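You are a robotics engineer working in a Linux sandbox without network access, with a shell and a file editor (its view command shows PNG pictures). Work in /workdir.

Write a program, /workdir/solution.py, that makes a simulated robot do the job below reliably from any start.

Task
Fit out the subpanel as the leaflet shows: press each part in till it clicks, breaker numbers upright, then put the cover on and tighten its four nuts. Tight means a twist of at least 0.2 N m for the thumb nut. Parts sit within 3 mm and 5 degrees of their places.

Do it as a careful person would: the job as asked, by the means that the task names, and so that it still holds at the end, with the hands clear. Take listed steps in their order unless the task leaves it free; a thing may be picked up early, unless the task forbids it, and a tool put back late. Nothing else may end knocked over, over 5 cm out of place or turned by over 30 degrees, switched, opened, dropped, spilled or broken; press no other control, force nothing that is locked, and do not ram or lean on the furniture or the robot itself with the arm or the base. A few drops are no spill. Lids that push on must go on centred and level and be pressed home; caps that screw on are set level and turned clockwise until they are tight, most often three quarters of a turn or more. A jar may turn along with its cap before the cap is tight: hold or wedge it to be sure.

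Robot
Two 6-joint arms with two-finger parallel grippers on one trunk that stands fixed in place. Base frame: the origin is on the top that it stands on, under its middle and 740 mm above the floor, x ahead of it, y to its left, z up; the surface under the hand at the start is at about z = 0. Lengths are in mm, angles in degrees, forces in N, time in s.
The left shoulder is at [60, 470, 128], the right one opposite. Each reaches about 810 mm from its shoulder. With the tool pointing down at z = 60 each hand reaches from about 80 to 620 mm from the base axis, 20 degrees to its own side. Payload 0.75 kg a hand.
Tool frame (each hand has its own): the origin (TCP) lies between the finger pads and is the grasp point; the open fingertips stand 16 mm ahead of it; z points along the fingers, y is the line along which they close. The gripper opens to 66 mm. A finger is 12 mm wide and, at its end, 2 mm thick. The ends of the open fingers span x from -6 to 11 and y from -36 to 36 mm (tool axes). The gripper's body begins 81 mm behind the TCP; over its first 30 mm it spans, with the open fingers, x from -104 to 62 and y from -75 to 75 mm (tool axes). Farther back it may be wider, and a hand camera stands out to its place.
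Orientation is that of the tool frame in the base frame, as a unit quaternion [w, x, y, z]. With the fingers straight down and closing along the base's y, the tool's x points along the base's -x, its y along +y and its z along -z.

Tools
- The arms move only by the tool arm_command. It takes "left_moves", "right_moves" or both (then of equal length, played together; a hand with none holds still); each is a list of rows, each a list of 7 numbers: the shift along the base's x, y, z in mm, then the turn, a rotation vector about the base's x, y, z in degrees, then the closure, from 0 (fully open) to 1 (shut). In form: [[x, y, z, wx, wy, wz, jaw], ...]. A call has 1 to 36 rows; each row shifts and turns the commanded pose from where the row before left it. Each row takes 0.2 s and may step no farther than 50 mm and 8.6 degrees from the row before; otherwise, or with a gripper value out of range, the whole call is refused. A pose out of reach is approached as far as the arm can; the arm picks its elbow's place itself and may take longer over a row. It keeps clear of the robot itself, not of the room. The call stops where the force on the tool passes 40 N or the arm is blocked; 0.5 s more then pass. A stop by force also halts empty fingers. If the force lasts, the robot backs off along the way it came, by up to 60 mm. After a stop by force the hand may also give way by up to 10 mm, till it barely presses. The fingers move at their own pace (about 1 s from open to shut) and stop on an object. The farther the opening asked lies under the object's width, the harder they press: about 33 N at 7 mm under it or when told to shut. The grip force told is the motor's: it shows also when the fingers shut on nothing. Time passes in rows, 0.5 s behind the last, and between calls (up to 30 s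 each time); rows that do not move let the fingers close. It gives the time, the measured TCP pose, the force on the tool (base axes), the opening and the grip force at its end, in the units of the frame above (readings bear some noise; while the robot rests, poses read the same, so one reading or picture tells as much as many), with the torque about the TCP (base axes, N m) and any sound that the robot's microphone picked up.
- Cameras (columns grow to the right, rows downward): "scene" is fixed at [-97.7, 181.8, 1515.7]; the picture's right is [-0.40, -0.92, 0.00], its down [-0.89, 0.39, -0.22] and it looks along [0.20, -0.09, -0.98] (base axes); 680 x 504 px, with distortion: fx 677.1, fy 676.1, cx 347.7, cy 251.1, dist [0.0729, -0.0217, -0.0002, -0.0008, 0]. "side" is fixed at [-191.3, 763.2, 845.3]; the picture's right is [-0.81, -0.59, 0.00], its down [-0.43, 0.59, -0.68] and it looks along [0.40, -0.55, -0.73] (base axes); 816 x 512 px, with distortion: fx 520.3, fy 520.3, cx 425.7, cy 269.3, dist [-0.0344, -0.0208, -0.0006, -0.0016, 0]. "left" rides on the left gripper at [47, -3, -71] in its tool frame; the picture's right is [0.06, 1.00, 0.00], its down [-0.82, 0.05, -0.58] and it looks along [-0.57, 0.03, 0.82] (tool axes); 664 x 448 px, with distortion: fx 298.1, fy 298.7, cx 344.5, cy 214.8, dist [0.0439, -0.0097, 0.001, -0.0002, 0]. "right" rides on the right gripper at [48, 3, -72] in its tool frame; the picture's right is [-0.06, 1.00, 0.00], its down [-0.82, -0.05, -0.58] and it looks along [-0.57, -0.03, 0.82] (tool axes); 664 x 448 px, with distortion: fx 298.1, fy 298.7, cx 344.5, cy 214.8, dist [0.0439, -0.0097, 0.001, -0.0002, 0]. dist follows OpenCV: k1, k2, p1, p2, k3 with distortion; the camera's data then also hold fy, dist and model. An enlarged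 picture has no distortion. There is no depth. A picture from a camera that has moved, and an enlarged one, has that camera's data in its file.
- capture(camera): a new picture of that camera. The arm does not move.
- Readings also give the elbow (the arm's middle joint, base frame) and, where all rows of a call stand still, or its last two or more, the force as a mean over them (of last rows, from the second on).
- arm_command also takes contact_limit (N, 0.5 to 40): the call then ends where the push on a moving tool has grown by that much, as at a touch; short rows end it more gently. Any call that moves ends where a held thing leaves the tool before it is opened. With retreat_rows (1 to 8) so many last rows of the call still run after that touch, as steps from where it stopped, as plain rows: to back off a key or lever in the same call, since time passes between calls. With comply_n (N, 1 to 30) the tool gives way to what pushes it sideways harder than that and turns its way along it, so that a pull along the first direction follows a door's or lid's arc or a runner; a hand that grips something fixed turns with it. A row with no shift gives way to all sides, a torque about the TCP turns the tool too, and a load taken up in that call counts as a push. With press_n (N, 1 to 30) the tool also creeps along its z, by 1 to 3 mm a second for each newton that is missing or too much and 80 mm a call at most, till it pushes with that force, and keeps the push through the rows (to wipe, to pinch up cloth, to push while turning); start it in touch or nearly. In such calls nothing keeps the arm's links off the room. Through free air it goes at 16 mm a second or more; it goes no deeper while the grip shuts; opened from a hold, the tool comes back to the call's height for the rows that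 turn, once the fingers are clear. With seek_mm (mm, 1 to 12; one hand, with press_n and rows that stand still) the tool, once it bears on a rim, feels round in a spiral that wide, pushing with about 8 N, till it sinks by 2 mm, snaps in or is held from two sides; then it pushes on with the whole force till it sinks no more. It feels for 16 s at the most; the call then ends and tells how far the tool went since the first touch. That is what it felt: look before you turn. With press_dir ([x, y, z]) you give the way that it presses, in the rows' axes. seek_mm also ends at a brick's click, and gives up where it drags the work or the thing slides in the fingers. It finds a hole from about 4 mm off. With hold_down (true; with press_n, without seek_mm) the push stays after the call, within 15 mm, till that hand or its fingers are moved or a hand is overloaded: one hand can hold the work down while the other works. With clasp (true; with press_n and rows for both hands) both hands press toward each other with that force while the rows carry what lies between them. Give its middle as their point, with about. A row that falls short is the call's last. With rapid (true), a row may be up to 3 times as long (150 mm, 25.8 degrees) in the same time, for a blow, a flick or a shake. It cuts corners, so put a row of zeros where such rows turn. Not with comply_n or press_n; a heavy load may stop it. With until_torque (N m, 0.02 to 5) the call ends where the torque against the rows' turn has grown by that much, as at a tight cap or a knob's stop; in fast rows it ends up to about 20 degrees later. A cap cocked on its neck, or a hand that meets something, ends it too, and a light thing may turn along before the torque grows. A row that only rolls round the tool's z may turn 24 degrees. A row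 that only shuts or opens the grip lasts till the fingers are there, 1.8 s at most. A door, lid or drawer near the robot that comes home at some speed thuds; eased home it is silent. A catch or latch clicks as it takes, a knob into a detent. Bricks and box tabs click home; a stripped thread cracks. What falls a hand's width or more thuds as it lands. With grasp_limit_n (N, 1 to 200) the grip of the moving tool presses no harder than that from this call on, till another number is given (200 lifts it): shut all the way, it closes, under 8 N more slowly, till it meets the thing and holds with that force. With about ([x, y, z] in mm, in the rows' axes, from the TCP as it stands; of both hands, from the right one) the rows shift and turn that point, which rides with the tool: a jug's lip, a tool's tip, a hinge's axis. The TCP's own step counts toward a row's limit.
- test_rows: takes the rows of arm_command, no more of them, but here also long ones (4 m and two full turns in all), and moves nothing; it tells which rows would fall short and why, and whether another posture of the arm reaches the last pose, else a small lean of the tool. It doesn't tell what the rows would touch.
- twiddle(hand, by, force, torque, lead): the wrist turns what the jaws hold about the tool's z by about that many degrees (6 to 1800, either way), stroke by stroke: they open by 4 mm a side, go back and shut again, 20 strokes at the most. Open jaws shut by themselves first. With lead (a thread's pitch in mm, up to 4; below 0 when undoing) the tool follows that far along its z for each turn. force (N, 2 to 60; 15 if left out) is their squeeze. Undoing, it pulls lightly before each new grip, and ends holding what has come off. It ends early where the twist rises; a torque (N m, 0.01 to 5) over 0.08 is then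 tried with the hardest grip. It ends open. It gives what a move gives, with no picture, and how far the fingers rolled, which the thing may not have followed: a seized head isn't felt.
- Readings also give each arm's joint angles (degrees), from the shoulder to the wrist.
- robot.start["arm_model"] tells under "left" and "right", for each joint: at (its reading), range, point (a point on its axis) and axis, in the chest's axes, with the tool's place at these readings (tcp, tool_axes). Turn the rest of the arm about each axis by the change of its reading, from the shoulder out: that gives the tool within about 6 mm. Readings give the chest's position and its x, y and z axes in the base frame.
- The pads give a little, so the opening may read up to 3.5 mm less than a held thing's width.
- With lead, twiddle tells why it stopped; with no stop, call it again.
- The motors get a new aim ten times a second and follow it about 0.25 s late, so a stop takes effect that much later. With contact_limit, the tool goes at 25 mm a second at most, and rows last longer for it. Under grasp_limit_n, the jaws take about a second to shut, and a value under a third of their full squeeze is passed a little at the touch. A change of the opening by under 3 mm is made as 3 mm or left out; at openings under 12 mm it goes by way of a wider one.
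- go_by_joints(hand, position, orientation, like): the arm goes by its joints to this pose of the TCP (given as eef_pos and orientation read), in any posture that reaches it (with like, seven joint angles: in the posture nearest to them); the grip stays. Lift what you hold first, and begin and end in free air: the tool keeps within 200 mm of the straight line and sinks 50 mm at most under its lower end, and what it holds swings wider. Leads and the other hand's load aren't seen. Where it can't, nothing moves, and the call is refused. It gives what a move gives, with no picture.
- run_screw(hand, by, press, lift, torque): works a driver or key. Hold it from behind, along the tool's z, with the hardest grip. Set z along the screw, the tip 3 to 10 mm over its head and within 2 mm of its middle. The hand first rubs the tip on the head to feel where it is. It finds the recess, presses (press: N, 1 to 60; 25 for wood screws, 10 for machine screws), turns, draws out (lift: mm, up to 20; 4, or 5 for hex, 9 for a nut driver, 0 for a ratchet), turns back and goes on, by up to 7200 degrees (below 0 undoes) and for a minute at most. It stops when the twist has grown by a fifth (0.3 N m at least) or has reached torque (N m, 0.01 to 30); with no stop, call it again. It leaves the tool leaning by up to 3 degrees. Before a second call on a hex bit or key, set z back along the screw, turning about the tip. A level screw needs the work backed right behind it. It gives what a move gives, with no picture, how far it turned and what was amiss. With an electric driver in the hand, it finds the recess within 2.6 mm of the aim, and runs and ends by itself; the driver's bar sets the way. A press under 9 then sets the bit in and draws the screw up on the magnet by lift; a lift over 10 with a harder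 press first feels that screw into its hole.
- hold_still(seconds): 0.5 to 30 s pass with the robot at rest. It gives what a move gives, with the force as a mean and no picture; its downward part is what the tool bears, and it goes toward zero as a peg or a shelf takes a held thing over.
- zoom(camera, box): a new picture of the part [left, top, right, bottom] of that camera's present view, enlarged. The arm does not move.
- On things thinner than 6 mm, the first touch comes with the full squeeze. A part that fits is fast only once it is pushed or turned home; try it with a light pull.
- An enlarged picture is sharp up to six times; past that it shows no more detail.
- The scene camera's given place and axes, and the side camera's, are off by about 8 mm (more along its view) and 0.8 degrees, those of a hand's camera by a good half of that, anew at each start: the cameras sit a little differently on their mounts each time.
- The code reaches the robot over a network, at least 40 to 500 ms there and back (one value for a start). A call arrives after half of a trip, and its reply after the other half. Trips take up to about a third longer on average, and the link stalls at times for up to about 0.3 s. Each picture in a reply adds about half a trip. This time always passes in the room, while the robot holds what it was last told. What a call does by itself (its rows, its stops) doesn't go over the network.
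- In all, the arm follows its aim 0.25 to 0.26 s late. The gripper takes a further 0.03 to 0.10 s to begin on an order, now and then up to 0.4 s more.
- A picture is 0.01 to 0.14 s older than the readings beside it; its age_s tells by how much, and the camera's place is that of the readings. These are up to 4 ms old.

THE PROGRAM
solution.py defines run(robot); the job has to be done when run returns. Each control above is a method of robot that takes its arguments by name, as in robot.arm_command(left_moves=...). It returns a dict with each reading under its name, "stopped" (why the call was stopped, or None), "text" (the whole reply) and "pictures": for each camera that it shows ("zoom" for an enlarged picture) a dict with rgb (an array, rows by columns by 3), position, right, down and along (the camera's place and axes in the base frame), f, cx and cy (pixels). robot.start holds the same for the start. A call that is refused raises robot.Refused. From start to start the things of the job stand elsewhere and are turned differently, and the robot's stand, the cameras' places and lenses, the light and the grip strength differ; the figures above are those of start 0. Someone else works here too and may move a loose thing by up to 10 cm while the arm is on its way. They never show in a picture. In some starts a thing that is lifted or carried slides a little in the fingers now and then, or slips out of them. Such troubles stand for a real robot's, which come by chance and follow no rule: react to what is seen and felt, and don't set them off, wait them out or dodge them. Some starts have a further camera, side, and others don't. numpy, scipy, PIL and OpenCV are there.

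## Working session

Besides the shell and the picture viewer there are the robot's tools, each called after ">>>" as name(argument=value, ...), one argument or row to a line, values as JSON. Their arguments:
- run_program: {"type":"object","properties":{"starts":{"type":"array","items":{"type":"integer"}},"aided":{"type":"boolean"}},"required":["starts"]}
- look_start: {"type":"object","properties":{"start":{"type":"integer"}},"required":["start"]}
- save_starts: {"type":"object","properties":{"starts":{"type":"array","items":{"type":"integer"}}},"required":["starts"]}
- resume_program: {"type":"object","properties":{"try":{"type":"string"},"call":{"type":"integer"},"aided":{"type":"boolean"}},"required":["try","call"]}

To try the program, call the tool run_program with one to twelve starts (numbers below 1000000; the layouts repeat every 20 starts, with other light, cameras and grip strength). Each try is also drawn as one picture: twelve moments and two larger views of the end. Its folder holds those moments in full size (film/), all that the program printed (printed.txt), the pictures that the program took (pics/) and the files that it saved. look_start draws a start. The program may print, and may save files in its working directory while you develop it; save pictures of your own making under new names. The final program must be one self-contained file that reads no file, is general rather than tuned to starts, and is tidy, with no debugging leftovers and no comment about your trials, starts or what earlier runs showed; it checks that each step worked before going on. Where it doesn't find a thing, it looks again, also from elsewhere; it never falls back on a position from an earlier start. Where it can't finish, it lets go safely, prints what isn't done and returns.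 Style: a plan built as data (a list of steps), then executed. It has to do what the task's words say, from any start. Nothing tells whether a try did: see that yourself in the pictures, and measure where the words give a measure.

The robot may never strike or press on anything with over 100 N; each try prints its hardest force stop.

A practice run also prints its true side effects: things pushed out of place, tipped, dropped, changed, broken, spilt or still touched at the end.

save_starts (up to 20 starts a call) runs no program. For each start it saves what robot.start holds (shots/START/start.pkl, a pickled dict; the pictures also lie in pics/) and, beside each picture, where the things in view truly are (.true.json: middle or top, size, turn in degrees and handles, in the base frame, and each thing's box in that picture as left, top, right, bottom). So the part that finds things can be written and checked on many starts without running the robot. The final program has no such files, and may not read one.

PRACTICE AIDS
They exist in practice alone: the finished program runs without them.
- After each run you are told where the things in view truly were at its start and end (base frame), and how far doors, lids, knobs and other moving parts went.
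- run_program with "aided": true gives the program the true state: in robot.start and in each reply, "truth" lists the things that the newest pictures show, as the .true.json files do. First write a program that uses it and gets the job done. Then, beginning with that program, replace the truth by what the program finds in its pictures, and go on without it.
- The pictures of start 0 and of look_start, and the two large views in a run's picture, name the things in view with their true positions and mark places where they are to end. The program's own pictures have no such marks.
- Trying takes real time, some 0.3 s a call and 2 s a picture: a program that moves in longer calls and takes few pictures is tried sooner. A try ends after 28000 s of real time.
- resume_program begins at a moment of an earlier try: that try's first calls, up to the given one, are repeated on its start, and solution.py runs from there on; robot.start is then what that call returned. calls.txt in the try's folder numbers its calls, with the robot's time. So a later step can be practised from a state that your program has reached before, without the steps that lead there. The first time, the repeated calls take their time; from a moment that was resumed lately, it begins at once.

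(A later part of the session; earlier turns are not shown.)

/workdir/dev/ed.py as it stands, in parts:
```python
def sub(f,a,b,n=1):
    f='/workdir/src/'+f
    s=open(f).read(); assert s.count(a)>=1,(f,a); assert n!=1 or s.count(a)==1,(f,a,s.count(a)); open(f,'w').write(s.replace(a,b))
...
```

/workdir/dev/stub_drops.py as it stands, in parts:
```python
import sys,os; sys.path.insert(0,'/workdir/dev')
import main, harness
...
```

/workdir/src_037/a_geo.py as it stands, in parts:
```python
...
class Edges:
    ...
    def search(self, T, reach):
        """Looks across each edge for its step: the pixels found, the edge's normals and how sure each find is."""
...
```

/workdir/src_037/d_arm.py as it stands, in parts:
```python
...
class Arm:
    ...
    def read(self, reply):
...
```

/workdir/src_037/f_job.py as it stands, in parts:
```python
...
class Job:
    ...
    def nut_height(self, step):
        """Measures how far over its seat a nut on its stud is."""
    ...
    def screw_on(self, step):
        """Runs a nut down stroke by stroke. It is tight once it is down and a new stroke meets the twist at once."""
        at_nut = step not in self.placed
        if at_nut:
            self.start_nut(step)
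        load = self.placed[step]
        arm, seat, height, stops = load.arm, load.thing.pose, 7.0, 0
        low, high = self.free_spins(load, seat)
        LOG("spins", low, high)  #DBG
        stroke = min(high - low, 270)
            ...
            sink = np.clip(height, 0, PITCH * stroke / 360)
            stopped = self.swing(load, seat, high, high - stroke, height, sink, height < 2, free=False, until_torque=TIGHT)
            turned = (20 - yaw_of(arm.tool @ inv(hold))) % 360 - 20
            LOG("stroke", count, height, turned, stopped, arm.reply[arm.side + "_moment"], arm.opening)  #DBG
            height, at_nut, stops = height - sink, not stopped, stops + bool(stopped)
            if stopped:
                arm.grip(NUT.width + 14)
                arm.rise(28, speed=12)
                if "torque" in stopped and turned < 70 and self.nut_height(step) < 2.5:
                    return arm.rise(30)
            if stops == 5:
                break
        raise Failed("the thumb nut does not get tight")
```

```bash
cd /workdir; python - <<'E'
import re
for s in range(80,90):
    L=open(f'runs/037_start{s}/log.txt').read().split('\n'); S=[]; spins=None
    for l in L:
        if ' spins ' in l: spins=l.split()[2:]; S=[]
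        if ' stroke ' in l:
            m=re.search(r'stroke (\d+) (\S+) (\S+) (.*) \[(.*)\] (\S+)',l); S.append((int(m.group(1)),float(m.group(3)),'STOP' if 'stopped' in m.group(4) else '-',float(m.group(5).split(',')[2])))
        if 'checkpoint' in l and 'failed' not in l and S:
            print(s,spins,'total',round(sum(x[1] for x in S)),'stops',sum(x[2]=='STOP' for x in S),' '.join(f'{a}:{b:.0f}{c}({d})' for a,b,c,d in S[-3:])); S=[]
E
grep -A12 "FAILED thumb" runs/037_start88/log.txt | cut -c1-200;  grep -B22 -A12 "FAILED lug cover 2" runs/037_start88/log.txt | cut -c1-200
```

```text
80 ['0', '300'] total 2042 stops 2 6:270-(0.02) 7:130STOP(-0.16) 8:25STOP(-0.35)
80 ['0', '100'] total 2353 stops 1 21:100-(0.04) 22:100-(0.07) 23:57STOP(-0.31)
80 ['0', '300'] total 2056 stops 2 6:270-(0.04) 7:150STOP(-0.38) 8:17STOP(-0.33)
80 ['0', '300'] total 2015 stops 2 6:269-(0.04) 7:108STOP(-0.42) 8:21STOP(-0.11)
81 ['0', '300'] total 2078 stops 2 6:270-(0.07) 7:160STOP(-0.42) 8:29STOP(-0.15)
81 ['0', '300'] total 2003 stops 2 6:270-(0.06) 7:100STOP(-0.36) 8:13STOP(-0.48)
81 ['0', '70'] total 2211 stops 1 29:70-(0.06) 30:70-(0.05) 31:44STOP(-0.4)
81 ['0', '300'] total 2020 stops 2 6:270-(0.08) 7:129STOP(-0.38) 8:2STOP(0.03)
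82 ['0', '300'] total 2013 stops 2 6:270-(0.06) 7:114STOP(-0.18) 8:11STOP(-0.5)
82 ['0', '300'] total 2042 stops 2 6:270-(0.03) 7:119STOP(-0.25) 8:35STOP(-0.16)
82 ['0', '300'] total 2097 stops 2 6:269-(0.04) 7:170STOP(-0.4) 8:40STOP(-0.16)
82 ['0', '130'] total 2021 stops 1 13:130-(0.09) 14:130-(0.05) 15:69STOP(-0.44)
83 ['0', '300'] total 2070 stops 2 6:270-(0.04) 7:156STOP(-0.34) 8:24STOP(-0.37)
83 ['0', '120'] total 2104 stops 1 15:120-(0.04) 16:120-(0.05) 17:66STOP(-0.38)
83 ['0', '300'] total 2056 stops 2 6:270-(0.02) 7:151STOP(-0.4) 8:18STOP(-0.19)
83 ['0', '300'] total 2068 stops 2 6:270-(0.02) 7:155STOP(-0.38) 8:24STOP(-0.44)
84 ['0', '300'] total 2011 stops 2 6:269-(0.03) 7:121STOP(-0.33) 8:4STOP(-0.24)
84 ['0', '100'] total 2256 stops 1 20:100-(0.09) 21:100-(0.07) 22:59STOP(-0.39)
84 ['0', '300'] total 2030 stops 2 6:270-(0.04) 7:138STOP(-0.44) 8:6STOP(-0.4)
84 ['0', '300'] total 2016 stops 2 6:270-(0.08) 7:114STOP(-0.13) 8:14STOP(-0.31)
85 ['0', '300'] total 2103 stops 2 6:270-(0.06) 7:214STOP(-0.47) 8:2STOP(-0.18)
85 ['0', '120'] total 2153 stops 2 16:120-(0.06) 17:102STOP(-0.41) 18:14STOP(-0.44)
85 ['0', '300'] total 2038 stops 2 6:270-(0.08) 7:126STOP(-0.11) 8:26STOP(-0.53)
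85 ['0', '300'] total 2081 stops 2 6:269-(0.0) 7:190STOP(-0.25) 8:4STOP(-0.08)
86 ['0', '300'] total 2024 stops 2 6:270-(0.08) 7:134STOP(-0.45) 8:2STOP(-0.34)
86 ['0', '300'] total 2008 stops 2 6:270-(0.05) 7:102STOP(-0.41) 8:16STOP(-0.51)
86 ['0', '300'] total 2039 stops 2 6:270-(0.03) 7:119STOP(-0.47) 8:33STOP(-0.23)
86 ['0', '130'] total 2053 stops 2 14:130-(0.04) 15:72STOP(-0.46) 16:30STOP(-0.18)
87 ['0', '300'] total 2013 stops 2 6:269-(0.06) 7:124STOP(-0.4) 8:2STOP(-0.1)
87 ['0', '300'] total 2054 stops 2 6:270-(0.06) 7:125STOP(-0.34) 8:41STOP(-0.31)
87 ['0', '300'] total 2040 stops 2 6:270-(0.05) 7:119STOP(-0.54) 8:33STOP(-0.13)
87 ['0', '130'] total 2079 stops 2 14:130-(0.06) 15:126STOP(-0.31) 16:3STOP(-0.04)
88 ['0', '300'] total 2007 stops 2 6:270-(0.09) 7:102STOP(-0.41) 8:16STOP(-0.14)
88 ['0', '300'] total 2023 stops 2 6:269-(0.02) 7:133STOP(-0.06) 8:2STOP(-0.17)
88 ['0', '300'] total 2046 stops 2 6:270-(0.06) 7:144STOP(-0.46) 8:13STOP(-0.21)
88 ['0', '130'] total 2091 stops 2 14:130-(0.06) 15:114STOP(-0.42) 16:28STOP(-0.16)
89 ['0', '300'] total 2138 stops 3 7:138STOP(-0.05) 8:110STOP(-0.03) 9:1STOP(0.01)
89 ['0', '300'] total 2038 stops 2 6:270-(0.01) 7:118STOP(-0.42) 8:32STOP(-0.5)
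89 ['0', '300'] total 2021 stops 2 6:270-(0.05) 7:109STOP(-0.45) 8:23STOP(-0.33)
89 ['0', '50'] total 2337 stops 1 44:50-(0.02) 45:50-(0.07) 46:49STOP(0.06)
#663 FAILED thumb nut 2 the fingers missed the thumb nut
#666 checkpoint failed
#682 lost ['thumb nut']
#682 lead thumb nut [138.73 -72.72   4.87]
#688 found [137.63 -72.51   7.3 ] [0. 0. 1.] [ 0.52 -0.85  0.  ] True
#688 GRADE thumb nut True at [138. -73.   7.] tilt 0 yaw -58 | truth None ev [1.95] cpu 12
#688 route thumb nut right True tilt 0.26 0.75 1.99 [137.63 -72.51 -13.35] [446.33 -84.78 -45.18]
#690 reset [ 0.02 -0.29 -0.11  0.1  -0.07  0.14] [ 0.9   2.29  6.08  1.   -0.18  0.1 ]
#691 spot thumb nut 0.56 0.83 [-0.13  0.07  0.23  0.01 -0.    0.  ]
#692 settle right [-0.33  0.14 -0.17 -0.08  0.01  0.26]
#693 settle right [ 0.31  0.09 -0.42  0.1  -0.17  0.15]
#694 gripped thumb nut 25.0 [ 0.17 -0.21  0.21  0.06  0.07 -0.03]
#695 standing 0.71 [ 0.32  1.32  0.    0.    0.   -0.  ] [ 0.18 -1.86  2.63 -0.61  0.24 -0.  ]
#278 lower 4 [ 0.09  0.71 11.56  0.33 -0.03 -0.06] [ 1.85 -1.5   1.6 ] [0. 0.]
#279 lower 6 [ 0.26  0.87  5.94  0.46 -0.02 -0.11] [ 2.66 -3.39  2.49] [0. 0.]
#280 lower 8 [ 0.12  0.9   1.61  0.53  0.06 -0.07] [ 3.   -2.61  8.23] [0. 0.]
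#281 lower 8 [ 0.23  0.64  1.54  0.42  0.05 -0.05] [ 0.69 -0.68 13.19] [0. 0.]
#282 >> arm_command None ['heard: snap']
#282 press 19 1.0 -1.4 [ 0.44 -1.14 20.51] True
#286 checkpoint lug cover 2
#286 route lug cover right True tilt 8.0 0.06 7.43 [ 454.42 -352.38  -89.94] [418.79  28.31 -45.18]
#289 reset [ 0.28 -0.22 -0.25  0.07 -0.03  0.08] [ 3.35 -0.88  5.52  0.39 -0.84 -0.25]
#290 spot lug cover 0.64 0.99 [-0.59 -0.22 -0.13  0.01 -0.06  0.  ]
#291 settle right [-2.75 -1.11 -0.44  0.06 -0.13  0.32]
#292 settle right [ 1.53  0.05  1.68  0.28 -1.04  0.04]
#293 settle right [ 0.79  0.57 -1.12 -0.21 -0.1   0.39]
#294 gripped lug cover 23.4 [ 0.76 -0.7  -0.71 -0.15  0.14  0.42]
#295 standing 0.63 [ 0.34 -0.21  0.    0.    0.    0.  ] [ 0.34  1.27 -1.13  1.11  0.14 -0.  ]
#297 hold lug cover 0.79 0.45 [ 0.29  0.1  -0.23  0.14 -0.42 -0.01]
#298 settle right [-0.13  0.1   4.84 -1.09  0.55  0.03]
#299 settle right [ 0.04 -0.    1.14 -0.84  0.44 -0.24]
#301 lower 4 [-0.87 -0.21 14.73  0.66 -0.39  0.28] [-0.43 -1.83  5.02] [0. 0.]
#302 lower 6 [-1.93 -1.35  9.75  0.36 -0.07  0.26] [1.14 1.58 5.25] [0. 0.]
#303 lower 8 [-1.96 -1.42  9.67  0.47 -0.03  0.24] [ 2.17  2.17 11.42] [0. 0.]
#306 hold lug cover 0.78 3.96 [ 0.16  3.24 -0.17  8.65  0.15 -0.02]
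#306 FAILED lug cover 2 the lug cover has slid too far in the fingers
#310 hold lug cover 0.78 0.77 [ 0.03 -0.01  0.47  0.93  0.06 -0.  ]
#312 put [ 476.38 -427.72   -0.53   -0.18    0.38  -60.  ] -0.62 [-1.8  0.4  7.4]
#318 checkpoint failed
#334 lost ['lug cover']
#334 lead lug cover [ 480.33 -428.59    6.93]
#340 found [ 476.87 -427.35   11.49] [0. 0. 1.] [-0.99  0.14  0.  ] True
#340 GRADE lug cover True at [ 477. -427.   11.] tilt 0 yaw 172 | truth None ev [2.56] cpu 12
#340 route lug cover right True tilt 8.0 0.0 7.43 [ 476.86 -427.35  -83.12] [418.79  28.31 -45.18]
#342 reset [ 0.12 -0.41  0.08 -0.02 -0.47 -0.04] [ 2.08  0.08  6.39  0.16 -0.68 -0.08]
#343 spot lug cover 0.89 0.99 [ 0.39 -0.33  0.1  -0.03 -0.04 -0.  ]
#344 settle right [ 0.01  0.83 -1.23  0.15  0.01  0.15]
#345 settle right [ 1.1   1.05  0.57  0.18 -0.1   0.14]
```

```bash
cd /workdir; cat > /tmp/e.py <<'E'
import sys; sys.path.insert(0,'/workdir/dev')
from ed import *
sub('f_job.py','''if "torque" in stopped and turned < 70 and self.nut_height(step) < 2.5:''','''if "torque" in stopped and stops > 1 and turned < 70 and self.nut_height(step) < 2.5:''')
sub('f_job.py','''It is tight once it is down and a new stroke meets the twist at once.''','''It is tight once it is down and a further stroke soon meets the twist again.''')
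E
python /tmp/e.py; cat src/build.py; cat src/a_geo.py
```

```text
import glob,sys,os
here=os.path.dirname(os.path.abspath(__file__))
text=''.join(open(f).read() for f in sorted(glob.glob(here+'/[a-z]*_*.py')))
open(here+'/../dev/sol.py','w').write(text+'\n\ndef LOG(*a):\n    pass\n')
if 'final' in sys.argv: open(here+'/../solution.py','w').write(''.join(l for l in text.splitlines(True) if '#DBG' not in l))
# ---------------------------------------------------------------- poses

def pose(position=(0, 0, 0), rotation=None):
    T = np.eye(4)
    T[:3, 3] = position
    if rotation is not None:
        T[:3, :3] = rotation
    return T


def turn(*degrees):
    """Rotation matrix of a rotation vector in degrees."""
    return Rotation.from_rotvec(np.ravel(degrees).astype(float), degrees=True).as_matrix()


def angles(R):
    return Rotation.from_matrix(R[:3, :3]).as_rotvec(degrees=True)


def inv(T):
    return pose(-T[:3, :3].T @ T[:3, 3], T[:3, :3].T)


def apply(T, points):
    return np.asarray(points, float) @ T[:3, :3].T + T[:3, 3]


def nudge(six):
    return pose(six[:3], turn(six[3:]))


def six(T):
    return np.r_[T[:3, 3], angles(T)]


def gap(A, B):
    """The shift and turn, in base axes, that lead from pose A to pose B."""
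    return np.r_[B[:3, 3] - A[:3, 3], angles(B[:3, :3] @ A[:3, :3].T)]


def shifted(T, *shift):
    return pose(shift) @ T


def level(x, y, yaw=0.0, z=0.0):
    return pose((x, y, z), turn(0, 0, yaw))


def yaw_of(T):
    return np.degrees(np.arctan2(T[1, 0], T[0, 0]))


def square(axes):
    """The rotation nearest to these three axes."""
    u, _, v = np.linalg.svd(np.array(axes, float).T)
    return u @ v


def unit(v):
    return v / np.maximum(np.linalg.norm(v, axis=-1, keepdims=True), 1e-9)


# ---------------------------------------------------------------- shapes

WOOD, WHITE, BLACK, DARK, GREY = (160, 138, 104), (210, 210, 208), (55, 55, 57), (62, 63, 66), (135, 140, 148)
YELLOW, RED, BLUE, GREEN, COPPER = (200, 163, 42), (168, 60, 58), (58, 90, 150), (50, 108, 66), (190, 110, 65)
METALS = STEEL, TIN, BRASS, SHEET = (185, 187, 191), (165, 165, 166), (158, 120, 54), (135, 142, 155)


def tone(rgb):
    """Colours in a space where a change of light is only an offset: brightness and two hues."""
    mix = np.array([[0.2, 0.2, 0.2], [0.7, -0.7, 0.0], [0.4, 0.4, -0.8]], np.float32)
    return np.log(np.asarray(rgb, np.float32) + 14) @ mix.T


BOX_EDGES = [(a, a | bit) for bit in (1, 2, 4) for a in range(8) if not a & bit]
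BOX_FACES = [(0, 2, 6, 4), (1, 3, 7, 5), (0, 1, 5, 4), (2, 3, 7, 6), (0, 1, 3, 2), (4, 5, 7, 6)]


def box(x, y, z, colour, weight=1.0):
    return np.array([(a, b, c) for c in z for b in y for a in x], float), colour, weight


class Shape:
    """Six-sided blocks (8 corners, colour, weight) and upright drums (x, y, radius, low, high, colour, weight)."""

    def __init__(self, blocks=(), drums=(), spacing=3.0):
        self.corners = np.array([b[0] for b in blocks], float).reshape(-1, 8, 3)
        self.drums = np.array([d[:5] for d in drums], float).reshape(-1, 5)
        solids = list(blocks) + list(drums)
        self.colours = np.array([s[-2] for s in solids], float)
        self.tops = self.colours  # their colours where they face up
        self.weights = np.array([s[-1] for s in solids], float)
        faces = self.corners[:, BOX_FACES]
        normals = unit(np.cross(faces[:, :, 2] - faces[:, :, 0], faces[:, :, 3] - faces[:, :, 1]))
        outward = faces.mean(2) - self.corners.mean(1)[:, None]
        self.normals = normals * np.sign((normals * outward).sum(-1, keepdims=True))
        self.offsets = (self.normals * faces.mean(2)).sum(-1)
        points, tangents, owner = [], [], []

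        def steps(length):
            n = max(1, int(round(length / spacing)))
            return (np.arange(n)[:, None] + 0.5) / n

        for i, c in enumerate(self.corners):
            for a, b in BOX_EDGES:
                t = steps(np.linalg.norm(c[b] - c[a]))
                points.append(c[a] + t * (c[b] - c[a]))
                tangents.append(np.tile(unit(c[b] - c[a]), (len(t), 1)))
                owner += [i] * len(t)
        for i, (x, y, r, low, high) in enumerate(self.drums):
            for z in (low, high):
                a = 2 * np.pi * steps(2 * np.pi * r + 10 * spacing)[:, 0]
                points.append(np.c_[x + r * np.cos(a), y + r * np.sin(a), z + 0 * a])
                tangents.append(np.c_[-np.sin(a), np.cos(a), 0 * a])
                owner += [len(self.corners) + i] * len(a)
        self.points, self.tangents, self.owner = np.vstack(points), np.vstack(tangents), np.array(owner)
        self.size = np.ptp(self.points, axis=0)
        self.centre = self.points.min(0) + self.size / 2
        self.radius = np.linalg.norm(self.points - self.centre, axis=1).max() + spacing

    @cached_property
    def glaring(self):
        """The same shape with a lamp mirrored in its metal."""
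        twin, metal = copy(self), [[tuple(colour) in METALS] for colour in self.colours]
        twin.tops = np.where(metal, np.minimum(1.7 * self.colours, 255), self.colours)
        return twin

    def tones(self, solids, upward):
        upward = np.clip(upward, 0, 1)[..., None]
        return tone(0.7 * (1 - upward) * self.colours[solids] + upward * self.tops[solids])

    @cached_property
    def skin(self):
        """About 400 points spread over the surface, with their normals and the numbers of their solids."""
        cell, found = np.sqrt(self.size @ np.roll(self.size, 1) / 230), []
        ticks = np.arange(-self.radius // cell, self.radius // cell + 1) * cell + cell / 2
        for axis, across, along in (sign * np.roll(np.eye(3), k, 0) for k in range(3) for sign in (1, -1)):
            eye = self.centre + 1e4 * axis
            rays = unit(np.array([a * across + b * along for a in ticks for b in ticks]) - 1e4 * axis)
            depth, solid, normal = self.cast(eye, rays)
            hit = np.isfinite(depth)
            found.append((eye + depth[hit, None] * rays[hit], normal[hit], solid[hit]))
        return [np.concatenate(column) for column in zip(*found)]

    def outline(self, eye):
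        """Points on the edges, with the drums' flanks as seen from eye: places, directions, weights."""
        points, tangents, owner = [self.points], [self.tangents], [self.owner]
        for i, (x, y, r, low, high) in enumerate(self.drums):
            away = np.hypot(eye[0] - x, eye[1] - y)
            side = np.arccos(min(r / max(away, 1e-6), 1.0))
            a = np.arctan2(eye[1] - y, eye[0] - x) + np.repeat([side, -side], 5)
            z = np.tile(low + (high - low) * np.linspace(0.15, 0.85, 5), 2)
            points.append(np.c_[x + r * np.cos(a), y + r * np.sin(a), z])
            tangents.append(np.tile([0.0, 0.0, 1.0], (10, 1)))
            owner.append(np.full(10, len(self.corners) + i))
        return np.vstack(points), np.vstack(tangents), self.weights[np.concatenate(owner)]

    def distance(self, points):
        """About how far the nearest of the points lies outside the shape."""
        nearest = [(np.einsum("bfk,nk->nbf", self.normals, points) - self.offsets).max(-1).min(initial=np.inf)]
        for x, y, r, low, high in self.drums:
            aside = np.hypot(points[:, 0] - x, points[:, 1] - y) - r
            nearest.append(np.max([aside, low - points[:, 2], points[:, 2] - high], 0).min())
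        return min(nearest)

    def cast(self, eye, rays):
        """Where rays from eye first meet the shape: distance, solid and surface normal."""
        n, rays = len(rays), np.where(np.abs(rays) < 1e-9, 1e-9, rays)
        depth, solid, normal = np.full(n, np.inf), np.zeros(n, int), np.zeros((n, 3))
        for i, (normals, offsets) in enumerate(zip(self.normals, self.offsets)):
            rate = normals @ rays.T
            t = (offsets - normals @ eye)[:, None] / np.where(np.abs(rate) < 1e-12, 1e-12, rate)
            entry = np.where(rate < 0, t, -np.inf)
            near, far = entry.max(0), np.where(rate >= 0, t, np.inf).min(0)
            hit = (near <= far) & (near > 0) & (near < depth)
            depth[hit], solid[hit], normal[hit] = near[hit], i, normals[entry[:, hit].argmax(0)]
        flat = (rays[:, :2] ** 2).sum(1)
        for i, (x, y, r, low, high) in enumerate(self.drums):
            off = eye[:2] - (x, y)
            middle = -(rays[:, :2] @ off) / flat
            half = middle ** 2 - (off @ off - r * r) / flat
            root = np.sqrt(np.maximum(half, 0))
            a, b = (low - eye[2]) / rays[:, 2], (high - eye[2]) / rays[:, 2]
            near = np.maximum(middle - root, np.minimum(a, b))
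            hit = (half > 0) & (near <= np.minimum(middle + root, np.maximum(a, b))) & (near > 0) & (near < depth)
            flank = np.c_[(off + near[hit, None] * rays[hit, :2]) / r, np.zeros(hit.sum())]
            lid = np.outer(-np.sign(rays[hit, 2]), (0, 0, 1))
            depth[hit], solid[hit] = near[hit], len(self.corners) + i
            normal[hit] = np.where((near > middle - root)[hit, None], lid, flank)
        return depth, solid, normal


# ---------------------------------------------------------------- pictures

TABLE = np.array([[-40, -700], [680, 700]])  # the corners of the area where things may be
WORKTOP = np.array([[50, -510], [560, 600]])  # and of that where they may be put


def within(area, points):
    return ((points[..., :2] >= area[0]) & (points[..., :2] <= area[1])).all(-1)


class Picture:
    """A camera's picture with its lens and its place. hand lists the fingers that show in it."""

    def __init__(self, data):
        self.rgb = np.asarray(data["rgb"])
        self.size = np.array(self.rgb.shape[1::-1])
        self.focal = np.array([data["f"], data.get("fy", data["f"])], float)
        self.centre = np.array([data["cx"], data["cy"]], float) - 0.5
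        self.dist = np.asarray(data.get("dist", np.zeros(5)), float)
        self.place = pose(data["position"], square([data["right"], data["down"], data["along"]]))
        self.hand = []

    @property
    def eye(self):
        return self.place[:3, 3]

    @lru_cache(14)
    def tones(self, blur):
        return tone(cv2.GaussianBlur(self.rgb.astype(np.float32), (0, 0), blur))

    @cached_property
    def tint(self):
        """How far light and colour cast shift the tone of the wooden top, which is the yellowest wide face."""
        off = self.tones(1.2)[::6, ::6] - tone(WOOD)
        rays = self.rays(np.indices(off.shape[:2])[::-1].transpose(1, 2, 0) * 6.0)
        off = off[(np.abs(off) < (0.45, 0.15, 0.22)).all(-1) & within(WORKTOP, self.eye - rays * self.eye[2] / rays[..., 2:])]
        return np.median(off[off[:, 2] > np.percentile(off[:, 2], 85) - 0.07], axis=0) if len(off) > 50 else np.zeros(3)

    def project(self, points):
        """Where points of the camera's own frame show."""
        flat = points[..., :2] / np.maximum(points[..., 2:], 1e-3)
        x, y = flat[..., 0], flat[..., 1]
        k1, k2, p1, p2, k3 = self.dist
        r2 = np.minimum(x * x + y * y, 3.0)
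        gain = 1 + r2 * (k1 + r2 * (k2 + r2 * k3))
        bent = np.stack([x * gain + 2 * p1 * x * y + p2 * (r2 + 2 * x * x),
                         y * gain + 2 * p2 * x * y + p1 * (r2 + 2 * y * y)], -1)
        return bent * self.focal + self.centre

    def pixels(self, points):
        return self.project(apply(inv(self.place), points))

    def rays(self, pixels):
        points = np.ones(np.shape(pixels)[:-1] + (3,))
        points[..., :2] = (pixels - self.centre) / self.focal
        for _ in range(4):
            points[..., :2] += (pixels - self.project(points)) / self.focal
        return unit(points) @ self.place[:3, :3].T

    def scale(self, T):
        """Pixels to a millimetre at that pose."""
        return self.focal[0] / np.linalg.norm(T[:3, 3] - self.eye)

    def inside(self, pixels, margin=3):
        return ((pixels >= margin) & (pixels <= self.size - 1 - margin)).all(-1)

    def shows(self, points, scene):
        """Which of the points lie in the picture and behind nothing of the scene."""
        offsets = points - self.eye
        shown = (offsets @ self.place[:3, 2] > 8) & self.inside(self.pixels(points))
        depth, _ = trace([*scene, *self.hand], self.eye, unit(offsets[shown]))
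        shown[shown] = depth > np.linalg.norm(offsets[shown], axis=1) - 0.15
        return shown


def sample(image, pixels):
    grid = pixels.reshape(len(pixels), -1, 2).astype(np.float32)
    values = cv2.remap(image, grid, None, cv2.INTER_LINEAR, borderMode=cv2.BORDER_REPLICATE)
    return values.reshape(pixels.shape[:-1] + image.shape[2:])


def trace(scene, eye, rays):
    """What rays from the eye meet in a scene, a list of (shape, pose): the distance and the tone."""
    depth, tones = np.full(len(rays), np.inf), np.tile(tone(WOOD), (len(rays), 1))
    for shape, T in scene:
        toward = apply(T, shape.centre) - eye
        near = np.flatnonzero(toward @ toward - (rays @ toward) ** 2 < shape.radius ** 2)
        if len(near):
            distance, solid, normal = shape.cast(apply(inv(T), eye), rays[near] @ T[:3, :3])
            hit = distance < depth[near]
            depth[near[hit]], tones[near[hit]] = distance[hit], shape.tones(solid[hit], normal[hit] @ T[2, :3])
    return depth, tones


class Relief:
    """A map, round some points, of the greatest height that the scene has within reach of each place."""

    CELL = 2.0

    def __init__(self, scene, points, reach=0):
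        self.corner = points[:, :2].min(0) - reach - self.CELL
        grid = np.indices(self.cells(points[:, :2].max(0) + reach) + 2).transpose(1, 2, 0) * self.CELL + self.corner
        eye = np.r_[grid.mean((0, 1)), 1e6]
        depth, _ = trace(scene, eye, unit(np.dstack([grid, 0 * grid[..., 0]]).reshape(-1, 3) - eye))
        round_about = cv2.getStructuringElement(cv2.MORPH_ELLIPSE, (2 * int(reach / self.CELL) + 1,) * 2)
        self.heights = cv2.dilate(np.maximum(eye[2] - depth, 0).reshape(grid.shape[:2]), round_about)

    def cells(self, points):
        return np.round((points[..., :2] - self.corner) / self.CELL).astype(int)

    def lift(self, points):
        """How far a body with these points has to rise so that it just rests on the scene."""
        cells = np.clip(self.cells(points), 0, np.array(self.heights.shape) - 1)
        return (self.heights[cells[..., 0], cells[..., 1]] - points[..., 2]).max(-1)


class Edges:
    """The edges of a shape that a picture should show, at most so many points of them, and the step of tone across."""

    def __init__(self, picture, shape, T, others=(), gap=1.5, most=5000):
        self.picture, scene = picture, [(shape, T), *others]
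        self.points, self.tangents, self.weights = shape.outline(apply(inv(T), picture.eye))
        self.keep((self.weights > 0) & picture.shows(apply(T, self.points), scene))
        pixels, normals = self.at(T)
        plus, minus = (trace(scene + picture.hand, picture.eye, picture.rays(pixels + s * gap * normals))[1] for s in (1, -1))
        contrast = np.linalg.norm(plus - minus, axis=1)
        self.weights = self.weights * np.clip(contrast / 0.35, 0.25, 1)
        clear = np.flatnonzero(contrast > 0.06)
        clear = clear[np.linspace(0, len(clear) - 1, min(len(clear), most)).astype(int)]
        self.steps = (plus - minus)[clear]
        self.keep(clear)

    def keep(self, chosen):
        self.points, self.tangents, self.weights = self.points[chosen], self.tangents[chosen], self.weights[chosen]

    def at(self, T):
        pixels = self.picture.pixels(apply(T, self.points))
        along = unit(self.picture.pixels(apply(T, self.points + 0.1 * self.tangents)) - pixels)
        return pixels, along[:, ::-1] * (1, -1)

    def likeness(self, steps):
        """How well seen steps of tone (edges, trials, 3) agree with the expected ones, from -1 to 1."""
        want = self.steps[:, None]
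        return 2 * (steps * want).sum(-1) / ((steps ** 2).sum(-1) + (want ** 2).sum(-1) + 0.005)

    def search(self, T, reach):
        """Looks across each edge for its step: the pixels found, the edge's normals and how sure each find is."""
        pixels, normals = self.at(T)
        offsets = np.arange(-reach - 2, reach + 2.01, 0.5)
        strip = sample(self.picture.tones(0.7 if reach <= 5 else 1.2), pixels[:, None] + offsets[:, None] * normals[:, None])
        slope = ((strip[:, 5:-3] - strip[:, 3:-5]) * unit(self.steps)[:, None]).sum(-1)
        alike = self.likeness(strip[:, 8:] - strip[:, :-8])
        offsets = offsets[4:-4]
        peak = (slope[:, 1:-1] >= slope[:, :-2]) & (slope[:, 1:-1] > slope[:, 2:]) & (slope[:, 1:-1] > 0.01)
        merit = peak * alike[:, 1:-1] * (1 - 0.5 * (offsets[1:-1] / reach) ** 2)
        best, rows = merit.argmax(1) + 1, np.arange(len(pixels))
        a, b, c = slope[rows, best - 1], slope[rows, best], slope[rows, best + 1]
        found = offsets[best] + 0.25 * np.clip((a - c) / np.minimum(a - 2 * b + c, -1e-9), -1, 1)
        sure = np.clip((alike[rows, best] - 0.25) / 0.4, 0, 1) * (merit.max(1) > 0)
        return pixels + found[:, None] * normals, normals, sure

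    def misses(self, T, goals, normals, frame):
        """How many pixels each edge lies off its goal, and what shifts and turns of the frame do to that."""
        points = apply(T, self.points)
        pixels = self.picture.pixels(points)
        slopes = np.stack([((self.picture.pixels(points + 0.01 * axis) - pixels) * normals).sum(1) * 100
                           for axis in frame[:3, :3].T], 1)
        return ((goals - pixels) * normals).sum(1), np.c_[slopes, np.radians(np.cross(apply(inv(frame), points), slopes))]


def fit(pictures, shape, T, spread, others=(), reaches=(8, 5, 3, 2), pivot=np.eye(4), prior=None):
    """Moves a shape onto its edges in the pictures. spread is how far it may be off the prior, along and about
    the axes of pivot, a pose in its own frame. Returns its pose, the share of its edges found and the covariance."""
    prior, stiffness = T if prior is None else prior, np.diag(1 / np.square(spread))
    for i, reach in enumerate(reaches):
        if i % 2 == 0:
            views = [edges for picture in pictures if len((edges := Edges(picture, shape, T, others)).points) >= 8]
            if not views:
                return T, 0.0, np.linalg.inv(stiffness)
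        goals, normals, sure = zip(*(edges.search(T, reach) for edges in views))
        weights, sure = np.concatenate([edges.weights for edges in views]), np.concatenate(sure)
        for _ in range(4):
            miss, J = map(np.concatenate, zip(*(e.misses(T, *found, T @ pivot) for e, *found in zip(views, goals, normals))))
            w = weights * sure / (1 + (miss / (0.3 * reach)) ** 2) ** 2
            normal = J.T @ (J * w[:, None]) + stiffness
            drift = six(inv(T @ pivot) @ prior @ pivot)
            T = T @ pivot @ nudge(np.linalg.solve(normal, J.T @ (w * miss) + stiffness @ drift)) @ inv(pivot)
    hits = np.split(sure * (np.abs(miss) < 1.2), np.cumsum([len(edges.weights) for edges in views])[:-1])
    shares = [np.average(hit, weights=edges.weights) + 1e-3 for hit, edges in zip(hits, views)]
    return T, np.exp(np.average(np.log(shares), weights=[len(hit) ** 0.5 for hit in hits])), np.linalg.inv(normal)


def sweep(picture, shape, T, reach, others=(), rolls=(0,), step=3):
    """Slides the shape's edges over the picture, by turning the camera; returns the pose where they agree best."""
    edges = Edges(picture, shape, T, others, 2.5, 250)
    if len(edges.points) < 8:
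        return T
    ticks = np.degrees(np.arange(-reach, reach + 0.1, step) / picture.focal[0])
    trials = Rotation.from_rotvec([(a, b, c) for a in ticks for b in ticks for c in rolls], degrees=True).as_matrix()
    across, back = 2.5 * edges.at(T)[1][:, None], inv(picture.place)
    seen, tones, scores = apply(back @ T, edges.points), picture.tones(1.5), []
    for chunk in np.array_split(trials, len(trials) // 2000 + 1):
        pixels = picture.project(np.einsum("kij,nj->nki", chunk, seen, optimize=True).astype(np.float32))
        alike = edges.likeness(sample(tones, pixels + across) - sample(tones, pixels - across))
        scores.append(edges.weights @ np.maximum(alike, 0))
    return picture.place @ pose(rotation=trials[np.concatenate(scores).argmax()]) @ back @ T
```

```bash
cd /workdir; cat src/c_find.py
```

```text
# ---------------------------------------------------------------- finding things

@lru_cache(None)
def top_view(kind):
    """The kind seen from above: the size of a cell, and for each height and colour the cells that show it."""
    points = kind.shape.points
    cell = max(2.0, np.ptp(points[:, :2], axis=0).max() / 50)
    n = int(np.linalg.norm(points[:, :2], axis=1).max() / cell) + 4
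    x, y = (a.ravel() for a in np.mgrid[-n:n + 1, -n:n + 1] * cell)
    eye = np.array([0.01, 0.01, 1e4])
    depth, solid, _ = kind.shape.cast(eye, unit(np.c_[x, y, 0 * x] - eye))
    hit = np.isfinite(depth)
    keys = np.c_[np.round((eye[2] - depth[hit]) / (2 * cell)) * 2 * cell, kind.shape.colours[solid[hit]]]
    patches = []
    for key in np.unique(keys, axis=0):
        mask = np.zeros(len(x), np.float32)
        mask[hit] = (keys == key).all(1)
        if mask.sum() > 0.03 * hit.sum():
            patches.append((key[0], tone(key[1:]), mask.reshape(2 * n + 1, -1)))
    return cell, patches


def alike(tones, expected):
    """How like the expected tones the seen ones are, from 0 to 1."""
    spread = (0.45, 0.2, 0.25) + np.abs(expected) * (0, 0.35, 0.35)
    return np.exp(-(((tones - expected) / spread) ** 2).sum(-1)).astype(np.float32)


def resembles(picture, points, expected):
    pixels = picture.pixels(points)
    return picture.inside(pixels) * alike(sample(picture.tones(1.2), pixels) - picture.tint, expected)


def suspects(pictures, kind, yaws):
    """The places on the table whose colours look most like the kind from above."""
    cell, patches = top_view(kind)
    n = len(patches[0][2]) // 2
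    x, y = np.meshgrid(*(np.arange(low - n * cell, high + n * cell, cell) for low, high in TABLE.T), indexing="ij")
    whole = sum(mask for _, _, mask in patches)
    ring = cv2.dilate(whole, np.ones((7, 7))) - cv2.dilate(whole, np.ones((3, 3)))
    layers = []
    for z, colour, mask in patches:
        points = np.stack([x, y, z + 0 * x], -1)
        layer = np.max([resembles(picture, points, colour) for picture in pictures], 0)
        layer[~pictures[0].inside(pictures[0].pixels(points))] = 0.6 * (kind is LEAFLET)  # its top may be out of view
        share = np.sqrt(mask.sum()) / sum(np.sqrt(m.sum()) for _, _, m in patches)
        layers.append((layer, share * (mask / mask.sum() - 0.7 * ring / ring.sum())))
    scores = np.array([sum(cv2.filter2D(layer, -1, cv2.warpAffine(mask, spin, mask.shape)) for layer, mask in layers)
                       for spin in (cv2.getRotationMatrix2D((n, n), yaw, 1) for yaw in yaws)])
    best = scores.max(0) * within(TABLE, np.dstack([x, y]))
    peaks = np.argwhere((best == cv2.dilate(best, np.ones((9, 9)))) & (best > 0.1))
    peaks = sorted(map(tuple, peaks), key=lambda p: -best[p])[:25]
    return [level(x[p], y[p], yaws[scores[:, p[0], p[1]].argmax()]) for p in peaks]


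def measure(pictures, kind, T, spread, others=(), reaches=(8, 5, 3, 2), pivot=None):
    """Fits a thing that is near the pose T to the pictures: its pose and the share of its edges that are seen.
    spread is how far it may be off; without a pivot, along and about the base's axes through its middle."""
    pivot = inv(T) @ pose(apply(T, kind.shape.centre)) if pivot is None else pivot
    plain = fit(pictures, kind.shape, T, spread, others, reaches, pivot)[:2]
    if plain[1] > 0.7 or (kind.shape.glaring.tops == kind.shape.tops).all():
        return plain
    glaring = fit(pictures, kind.shape.glaring, T, spread, [(shape.glaring, U) for shape, U in others], reaches, pivot)[:2]
    return max(plain, glaring, key=lambda trial: trial[1])


def slid(picture, kind, T, reach, others):
    """The pose, shifted level by up to reach mm to where the thing's edges agree best with the picture."""
    middle = apply(T, kind.shape.centre)
    ray = apply(sweep(picture, kind.shape, T, reach * picture.scale(T), others), kind.shape.centre) - picture.eye
    return shifted(T, *(picture.eye + ray * (middle - picture.eye)[2] / ray[2] - middle))


def footprint(shape, T):
    return cv2.convexHull(apply(T, shape.points)[:, :2].astype(np.float32))


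def overlaps(shape, T, others):
    mine = footprint(shape, T)
    return any(cv2.intersectConvexConvex(mine, footprint(*other))[0] > 0.25 * cv2.contourArea(mine) for other in others)


def hue_match(picture, kind, T, others=()):
    """How well the colours of the thing's faces agree with the picture, from 0 to 1."""
    shape = kind.shape
    points, normals, solids = apply(T, shape.skin[0]), shape.skin[1] @ T[:3, :3].T, shape.skin[2]
    facing = (normals * unit(picture.eye - points)).sum(1) * picture.shows(points, [(shape, T), *others])
    likeness = np.max([resembles(picture, points, look.tones(solids, normals[:, 2])) for look in (shape, shape.glaring)], 0)
    matches, weights = [0.0], [1e-3]
    for colour in np.unique(shape.colours, axis=0):
        mine = (shape.colours[solids] == colour).all(1) & (facing > 0.4)
        if mine.sum() > 3:
            matches.append(np.percentile(likeness[mine], 70))
            weights.append(np.sqrt(mine.sum()) * (0.2 + np.linalg.norm(tone(colour)[1:])))
    return np.average(matches, weights=weights)


def on_wood(picture, kind, T, others):
    """The share of a thing's surroundings in the picture that looks like the table, or like one of the others."""
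    outline, scale = cv2.convexHull(picture.pixels(apply(T, kind.shape.points)).astype(np.float32))[:, 0], picture.scale(T)
    outward = np.array([(np.cos(a), np.sin(a)) for a in np.radians(range(0, 360, 10))])
    ring = outline[(outward @ outline.T).argmax(1)] + 7 * scale * outward
    ring = ring[picture.inside(ring) & np.isinf(trace(others, picture.eye, picture.rays(ring))[0])]
    yellowness = (sample(picture.tones(1.2), ring) - picture.tint - tone(WOOD))[:, 2] if len(ring) else np.zeros(1)
    return np.mean(np.abs(yellowness) < 0.12)


def in_view(picture, kind, T, others=()):
    """The share of a thing that lies in the picture and behind none of the others."""
    return picture.shows(apply(T, kind.shape.points[::len(kind.shape.points) // 60 + 1]), others).mean()


def best_view(pictures, kind, T):
    return max(pictures, key=lambda picture: in_view(picture, kind, T) * picture.scale(T) ** 0.4)


def find(pictures, kind, others=(), count=1):
    """Up to count things of the kind that stand on the table, as (score, pose), the surest first."""
    step = 4 if top_view(kind)[0] > 2 else 12
    yaws = np.arange(-40, 41, step) if kind.faces_robot else np.arange(0, kind.period or 1, step)
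    guesses = (T for T in suspects(pictures, kind, yaws)
               if not overlaps(kind.shape, T, others) and in_view(best_view(pictures, kind, T), kind, T, others) > 0.45)
    trials, found = [], []
    for guess in islice(guesses, count + 3):
        picture = best_view(pictures, kind, guess)
        first = int(np.clip(3 * top_view(kind)[0] * picture.scale(guess), 5, 24))
        for flip in (0, 180) if kind.period == 360 and not kind.faces_robot else (0,):
            T, score = measure([picture], kind, guess @ level(0, 0, flip), (10, 10, 1.5, 0.5, 0.5, 10), others,
                               (first, first * 2 // 3, 5, 3, 2, 2))
            score *= 1 if kind.faces_robot or kind is COVER else min(1.2 * on_wood(picture, kind, T, others), 1) ** 2
            trials.append((score * hue_match(picture, kind, T, others), level(T[0, 3], T[1, 3], yaw_of(T))))
    for score, T in sorted(trials, key=lambda trial: -trial[0]):
        if not overlaps(kind.shape, T, [*others, *((kind.shape, place) for _, place in found)]):
            found.append((score, T))
    return found[:count]


@lru_cache(None)
def contours(kind):
    """Directions all round a thing, and for each 60 points on the edges that show from there: their places about
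    the middle, their directions and the share of all edges that they stand for."""
    shape, z, found = kind.shape, np.linspace(-0.995, 0.995, 300), []
    views = np.c_[np.sqrt(1 - z * z)[:, None] * np.c_[np.cos(359 * z), np.sin(359 * z)], z]
    for eye in shape.centre + views * (150 + 2 * shape.radius):
        points, tangents, _ = shape.outline(eye)
        rays = unit(points - eye)
        across = np.cross(tangents, rays)
        sides = [shape.cast(eye, unit(points + side * unit(across) - eye)) for side in (0.6, -0.6)]
        steps = np.subtract(*(np.c_[np.minimum(depth, 1e4) / 4, normal, shape.colours[solid]] for depth, solid, normal in sides))
        open_to_view = shape.cast(eye, rays)[0] > np.linalg.norm(points - eye, axis=1) - 0.3
        shown = np.flatnonzero(open_to_view & (np.linalg.norm(steps, axis=1) > 1))
        some = shown[np.linspace(0, len(shown) - 1, 60).astype(int)]
        found.append((points[some] - shape.centre, tangents[some], np.linalg.norm(across[some], axis=1) * len(shown) / len(points)))
    return views, *map(np.array, zip(*found))


def lines(tones):
    """For each of twelve directions, the pixels that lie on an edge across it."""
    dx, dy = (cv2.Sobel(tones, -1, *order, scale=1 / 8) for order in ((1, 0), (0, 1)))
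    y, x = np.mgrid[-5:6, -5:6]
    for a, b in np.float32([(np.cos(angle), np.sin(angle)) for angle in np.radians(range(0, 180, 15))]):
        along = np.exp(-(a * x + b * y) ** 2 / 0.5 - (a * y - b * x) ** 2 / 12)
        slope, aslant = (np.sqrt(cv2.filter2D(steps, -1, along / along.sum()) ** 2 @ np.ones(3, np.float32))
                         for steps in (a * dx + b * dy, a * dy - b * dx))
        flanks = [cv2.warpAffine(slope, np.float32([[1, 0, by * a], [0, 1, by * b]]), slope.shape[::-1]) for by in (1, -1, 3, -3)]
        ridge = (slope >= np.maximum(*flanks[:2])) & (slope > 0.006 + 0.35 * sum(flanks[2:])) & (aslant < 0.27 * slope + 0.002)
        line = cv2.connectedComponents(np.uint8(ridge))[1]
        yield ridge & (np.bincount(line.ravel(), np.minimum(slope, 0.05).ravel())[line] > 0.22)


class Survey:
    """Tells, for every second pixel of a picture, how well a scene explains it. If there is an earlier picture
    of the same view, with the scene as it was then, it stands in for the scene wherever that is unchanged."""

    def __init__(self, picture, scene, earlier=None, then=()):
        seen = picture.tones(1.2)[::2, ::2]
        self.picture, self.scene, self.seen = picture, scene, seen - picture.tint
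        self.rays = picture.rays(np.indices(seen.shape[:2])[::-1].transpose(1, 2, 0) * 2.0)
        depth, expected = trace(scene + picture.hand, picture.eye, self.rays.reshape(-1, 3))
        self.depth = np.minimum(depth.reshape(seen.shape[:2]), picture.eye[2] / np.maximum(-self.rays[..., 2], 0.05))
        self.expected = np.float32(expected.reshape(seen.shape))
        shade = np.clip(self.seen - self.expected, (-0.4, 0, 0), 0)
        self.explained = cv2.dilate(alike(self.seen, self.expected + shade), np.ones((3, 3)))
        high = (picture.eye[2] + self.rays[..., 2] * self.depth > 140).astype(np.uint8)
        self.open = cv2.dilate(high, np.ones((9, 9) if picture.hand else (3, 3))) == 0
        if earlier:
            moved = ~np.isclose(trace(then, picture.eye, self.rays.reshape(-1, 3))[0], depth).reshape(seen.shape[:2])
            change = seen - earlier.tones(1.2)[::2, ::2]
            same = np.exp(-(((change - np.median(change, axis=(0, 1))) / 0.1) ** 2).sum(-1))
            self.explained = np.where(cv2.dilate(moved.astype(np.uint8), np.ones((7, 7))), self.explained,
                                      np.maximum(same, 0.5 * self.explained))

    @cached_property
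    def to_lines(self):
        """For each direction and pixel, how far away the nearest edge is that the scene does not account for."""
        drawn = cv2.GaussianBlur(cv2.resize(self.expected, self.picture.size), (0, 0), 1.2)
        return np.array([cv2.distanceTransform(np.uint8(~seen) | cv2.dilate(np.uint8(known), np.ones((7, 7))), cv2.DIST_L2, 3)
                         for seen, known in zip(lines(self.picture.tones(0.7)), lines(drawn))])

    def cells(self, pixels):
        return tuple(np.clip(pixels[..., 1 - i] / 2 + 0.5, 0, size - 1).astype(int) for i, size in enumerate(self.depth.shape))

    def confirms(self, kind, T):
        """Whether the picture looks as it should where it shows a thing of the scene."""
        points = apply(T, kind.shape.skin[0])
        points = points[self.picture.shows(points, self.scene)]
        return len(points) < 20 or sample(self.explained, self.picture.pixels(points) / 2).mean() > 0.55

    @lru_cache(4)
    def evidence(self, kind):
        """For each pixel and each solid of the kind: how much better that solid explains it than the scene does."""
        solids = np.arange(len(kind.shape.colours))
        likeness = np.max([alike(self.seen[:, :, None], look.tones(solids, 0 * solids + upward))
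                           for look, upward in ((kind.shape, 0.2), (kind.shape, 1), (kind.shape.glaring, 1))], 0)
        return np.log((likeness + 0.12) / (self.explained[..., None] + 0.12)).astype(np.float32)

    def sees(self, turns, middles, points):
        """Where these points about a thing's middle show, for each of many poses, and whether they do."""
        cloud = middles[..., None, :] + points @ turns.swapaxes(-1, -2)
        pixels = self.picture.pixels(cloud)
        near = np.sqrt((cloud - self.picture.eye) ** 2 @ np.ones(3)) < self.depth[self.cells(pixels)] + 4
        return pixels, near & self.picture.inside(pixels)

    def coloured(self, kind, turns, middles):
        """The evidence of the colours for each of many poses of a thing that is not in the scene."""
        points, normals, solids = (column[::4] for column in kind.shape.skin)
        pixels, shown = self.sees(turns, middles, points - kind.shape.centre)
        facing = np.maximum((unit(self.picture.eye - middles)[..., None, :] @ turns @ normals.T)[..., 0, :], 0)
        return (shown * facing * self.evidence(kind)[(*self.cells(pixels), solids)]).mean(-1)

    def outlined(self, kind, turns, middles, blur):
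        """The evidence of the edges, whatever their tones, that lie within about blur pixels of the thing's."""
        views, points, tangents, shares = contours(kind)
        view = ((self.picture.eye - middles)[..., None, :] @ turns @ views.T)[..., 0, :].argmax(-1)
        pixels, shown = self.sees(turns, middles, points[view])
        along = self.sees(turns, middles, points[view] + tangents[view])[0] - pixels
        direction = np.round(np.arctan2(-along[..., 0], along[..., 1]) * 12 / np.pi).astype(int) % 12
        x, y = np.moveaxis(np.clip(pixels + 0.5, 0, self.picture.size - 1).astype(int), -1, 0)
        return (shown * shares[view] * (1 / (1 + (self.to_lines[direction, y, x] / blur) ** 2) - 0.3)).mean(-1)

    def supports(self, kind, turns, middles, blur):
        return self.outlined(kind, turns, middles, blur) + 0.5 * self.coloured(kind, turns, middles)

    def strangers(self, kind):
        """The patches on the table that the scene does not explain and that have the kind's colours: (strength, place)."""
        places = self.picture.eye + self.rays * (self.depth - kind.shape.size[2] / 3)[..., None]
        size = kind.shape.radius * self.picture.focal[0] / np.median(self.depth) / 2
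        large = np.bincount(kind.shape.skin[2], minlength=len(kind.shape.colours)) > 40
        strength = self.open * within(TABLE, places) * np.maximum(self.evidence(kind)[..., large].max(-1), 0)
        strength = cv2.GaussianBlur(strength, (0, 0), 0.45 * size, borderType=cv2.BORDER_CONSTANT)
        peaks = (strength == cv2.dilate(strength, np.ones((int(size) + 3,) * 2))) & (strength > 0.15)
        return list(zip(strength[peaks], places[peaks]))


def resting_poses(surveys, kind, place):
    """The likeliest poses of a thing that lies on the scene near the place, flat or leaning. From each face down
    and each turn, random steps climb toward a pose that covers the evidence and lies low."""
    shape, random = kind.shape, np.random.default_rng(0)
    inner, scale = (shape.skin[0] - shape.centre)[::2], np.mean([survey.picture.scale(pose(place)) for survey in surveys])
    relief = Relief(surveys[0].scene, place + 3 * shape.radius * np.array([[-1], [1]]))
    faces = [(0, 0, 0), (90, 0, 0), (180, 0, 0), (-90, 0, 0), (0, 90, 0), (0, -90, 0)]
    faces = faces[:1] if kind is COVER else faces if kind.period == 360 else faces[:3] + faces[5:] * bool(kind.period)
    leans = np.repeat([False, True], [8 * len(faces), 32 * len(faces)])
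    turns = np.array([turn(random.normal(size=3) * lean * (6 if kind is COVER else 25)) @ turn(0, 0, 45 * i) @ turn(faces[i // 8 % len(faces)])
                      for i, lean in enumerate(leans)])
    middles = np.tile(place, (len(turns), 1))
    for count, spread in enumerate(np.geomspace(1, 0.02, 28)):
        steps = random.normal(size=(len(turns), 20, 6)) * spread * np.r_[[0.35 * shape.radius] * 3, 16, 16, 20]
        steps *= random.random(steps.shape) < 0.7
        steps[:, 0], steps[~leans, :, 3:5] = 0, 0
        turns = Rotation.from_rotvec(steps[..., 3:].reshape(-1, 3), degrees=True).as_matrix().reshape(-1, 20, 3, 3) @ turns[:, None]
        middles, play = middles[:, None] + steps[..., :3], 4 * leans[:, None] * (count > 10)
        lifts = relief.lift(middles[:, :, None] + inner @ turns.swapaxes(2, 3) * (0.85, 0.85, 1))
        middles[..., 2] += lifts - np.clip(lifts, -play, play)
        merits = np.mean([survey.supports(kind, turns, middles, 1.2 + 0.15 * spread * shape.radius * scale) for survey in surveys], 0)
        merits += 0.01 * ~leans[:, None] - 0.03 * middles[..., 2] / shape.radius
        rows = np.argsort(-merits.max(1))[:len(turns) // 2 + 6 if count in (4, 9, 14) else None]
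        best = rows, merits.argmax(1)[rows]
        turns, middles, leans = turns[best], middles[best], leans[rows]
    poses = [pose(middle, R) @ pose(-shape.centre) for middle, R in zip(middles, turns)]
    return [T for i, T in enumerate(poses) if all(differ(kind, T, other) for other in poses[:i])]


def differ(kind, A, B):
    """Whether two poses of a thing are clearly not the same."""
    marks = np.eye(3)[0 if kind.period else 2:] * kind.shape.radius + kind.shape.centre
    twins = [B, B @ level(0, 0, 180)] if kind.period == 180 else [B]
    return all(np.abs(apply(A, marks) - apply(twin, marks)).max() > 0.35 * kind.shape.radius for twin in twins)


def matches(pictures, kind, place, others):
    """The poses near the place in which close pictures show a thing of the kind, each with its evidence."""
    surveys, twins = [Survey(picture, others) for picture in pictures], [T for shape, T in others if shape is kind.shape]
    for T in resting_poses(surveys, kind, place)[:8]:
        evidence = np.mean([survey.supports(kind, T[:3, :3], apply(T, kind.shape.centre), 1.5) for survey in surveys])
        FEATURES.append((T, evidence))  #DBG
        if evidence > 0.065 and all(differ(kind, T, twin) for twin in twins):
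            yield evidence, T


def identify(pictures, kind, place, others):
    """How a thing lies that is near the place, or None if it is not there. The tones tell its ends apart."""
    def merit(match):
        fits = (measure([picture], kind, match[1], (1, 1, 0.5, 0.1, 0.1, 0.3), others, (6, 4, 3, 2)) for picture in pictures)
        return match[0] + 0.15 * np.mean([score for _, score in fits])

    return max(matches(pictures, kind, place, others), key=merit, default=(0, None))[1]


FEATURES = []  #DBG
```

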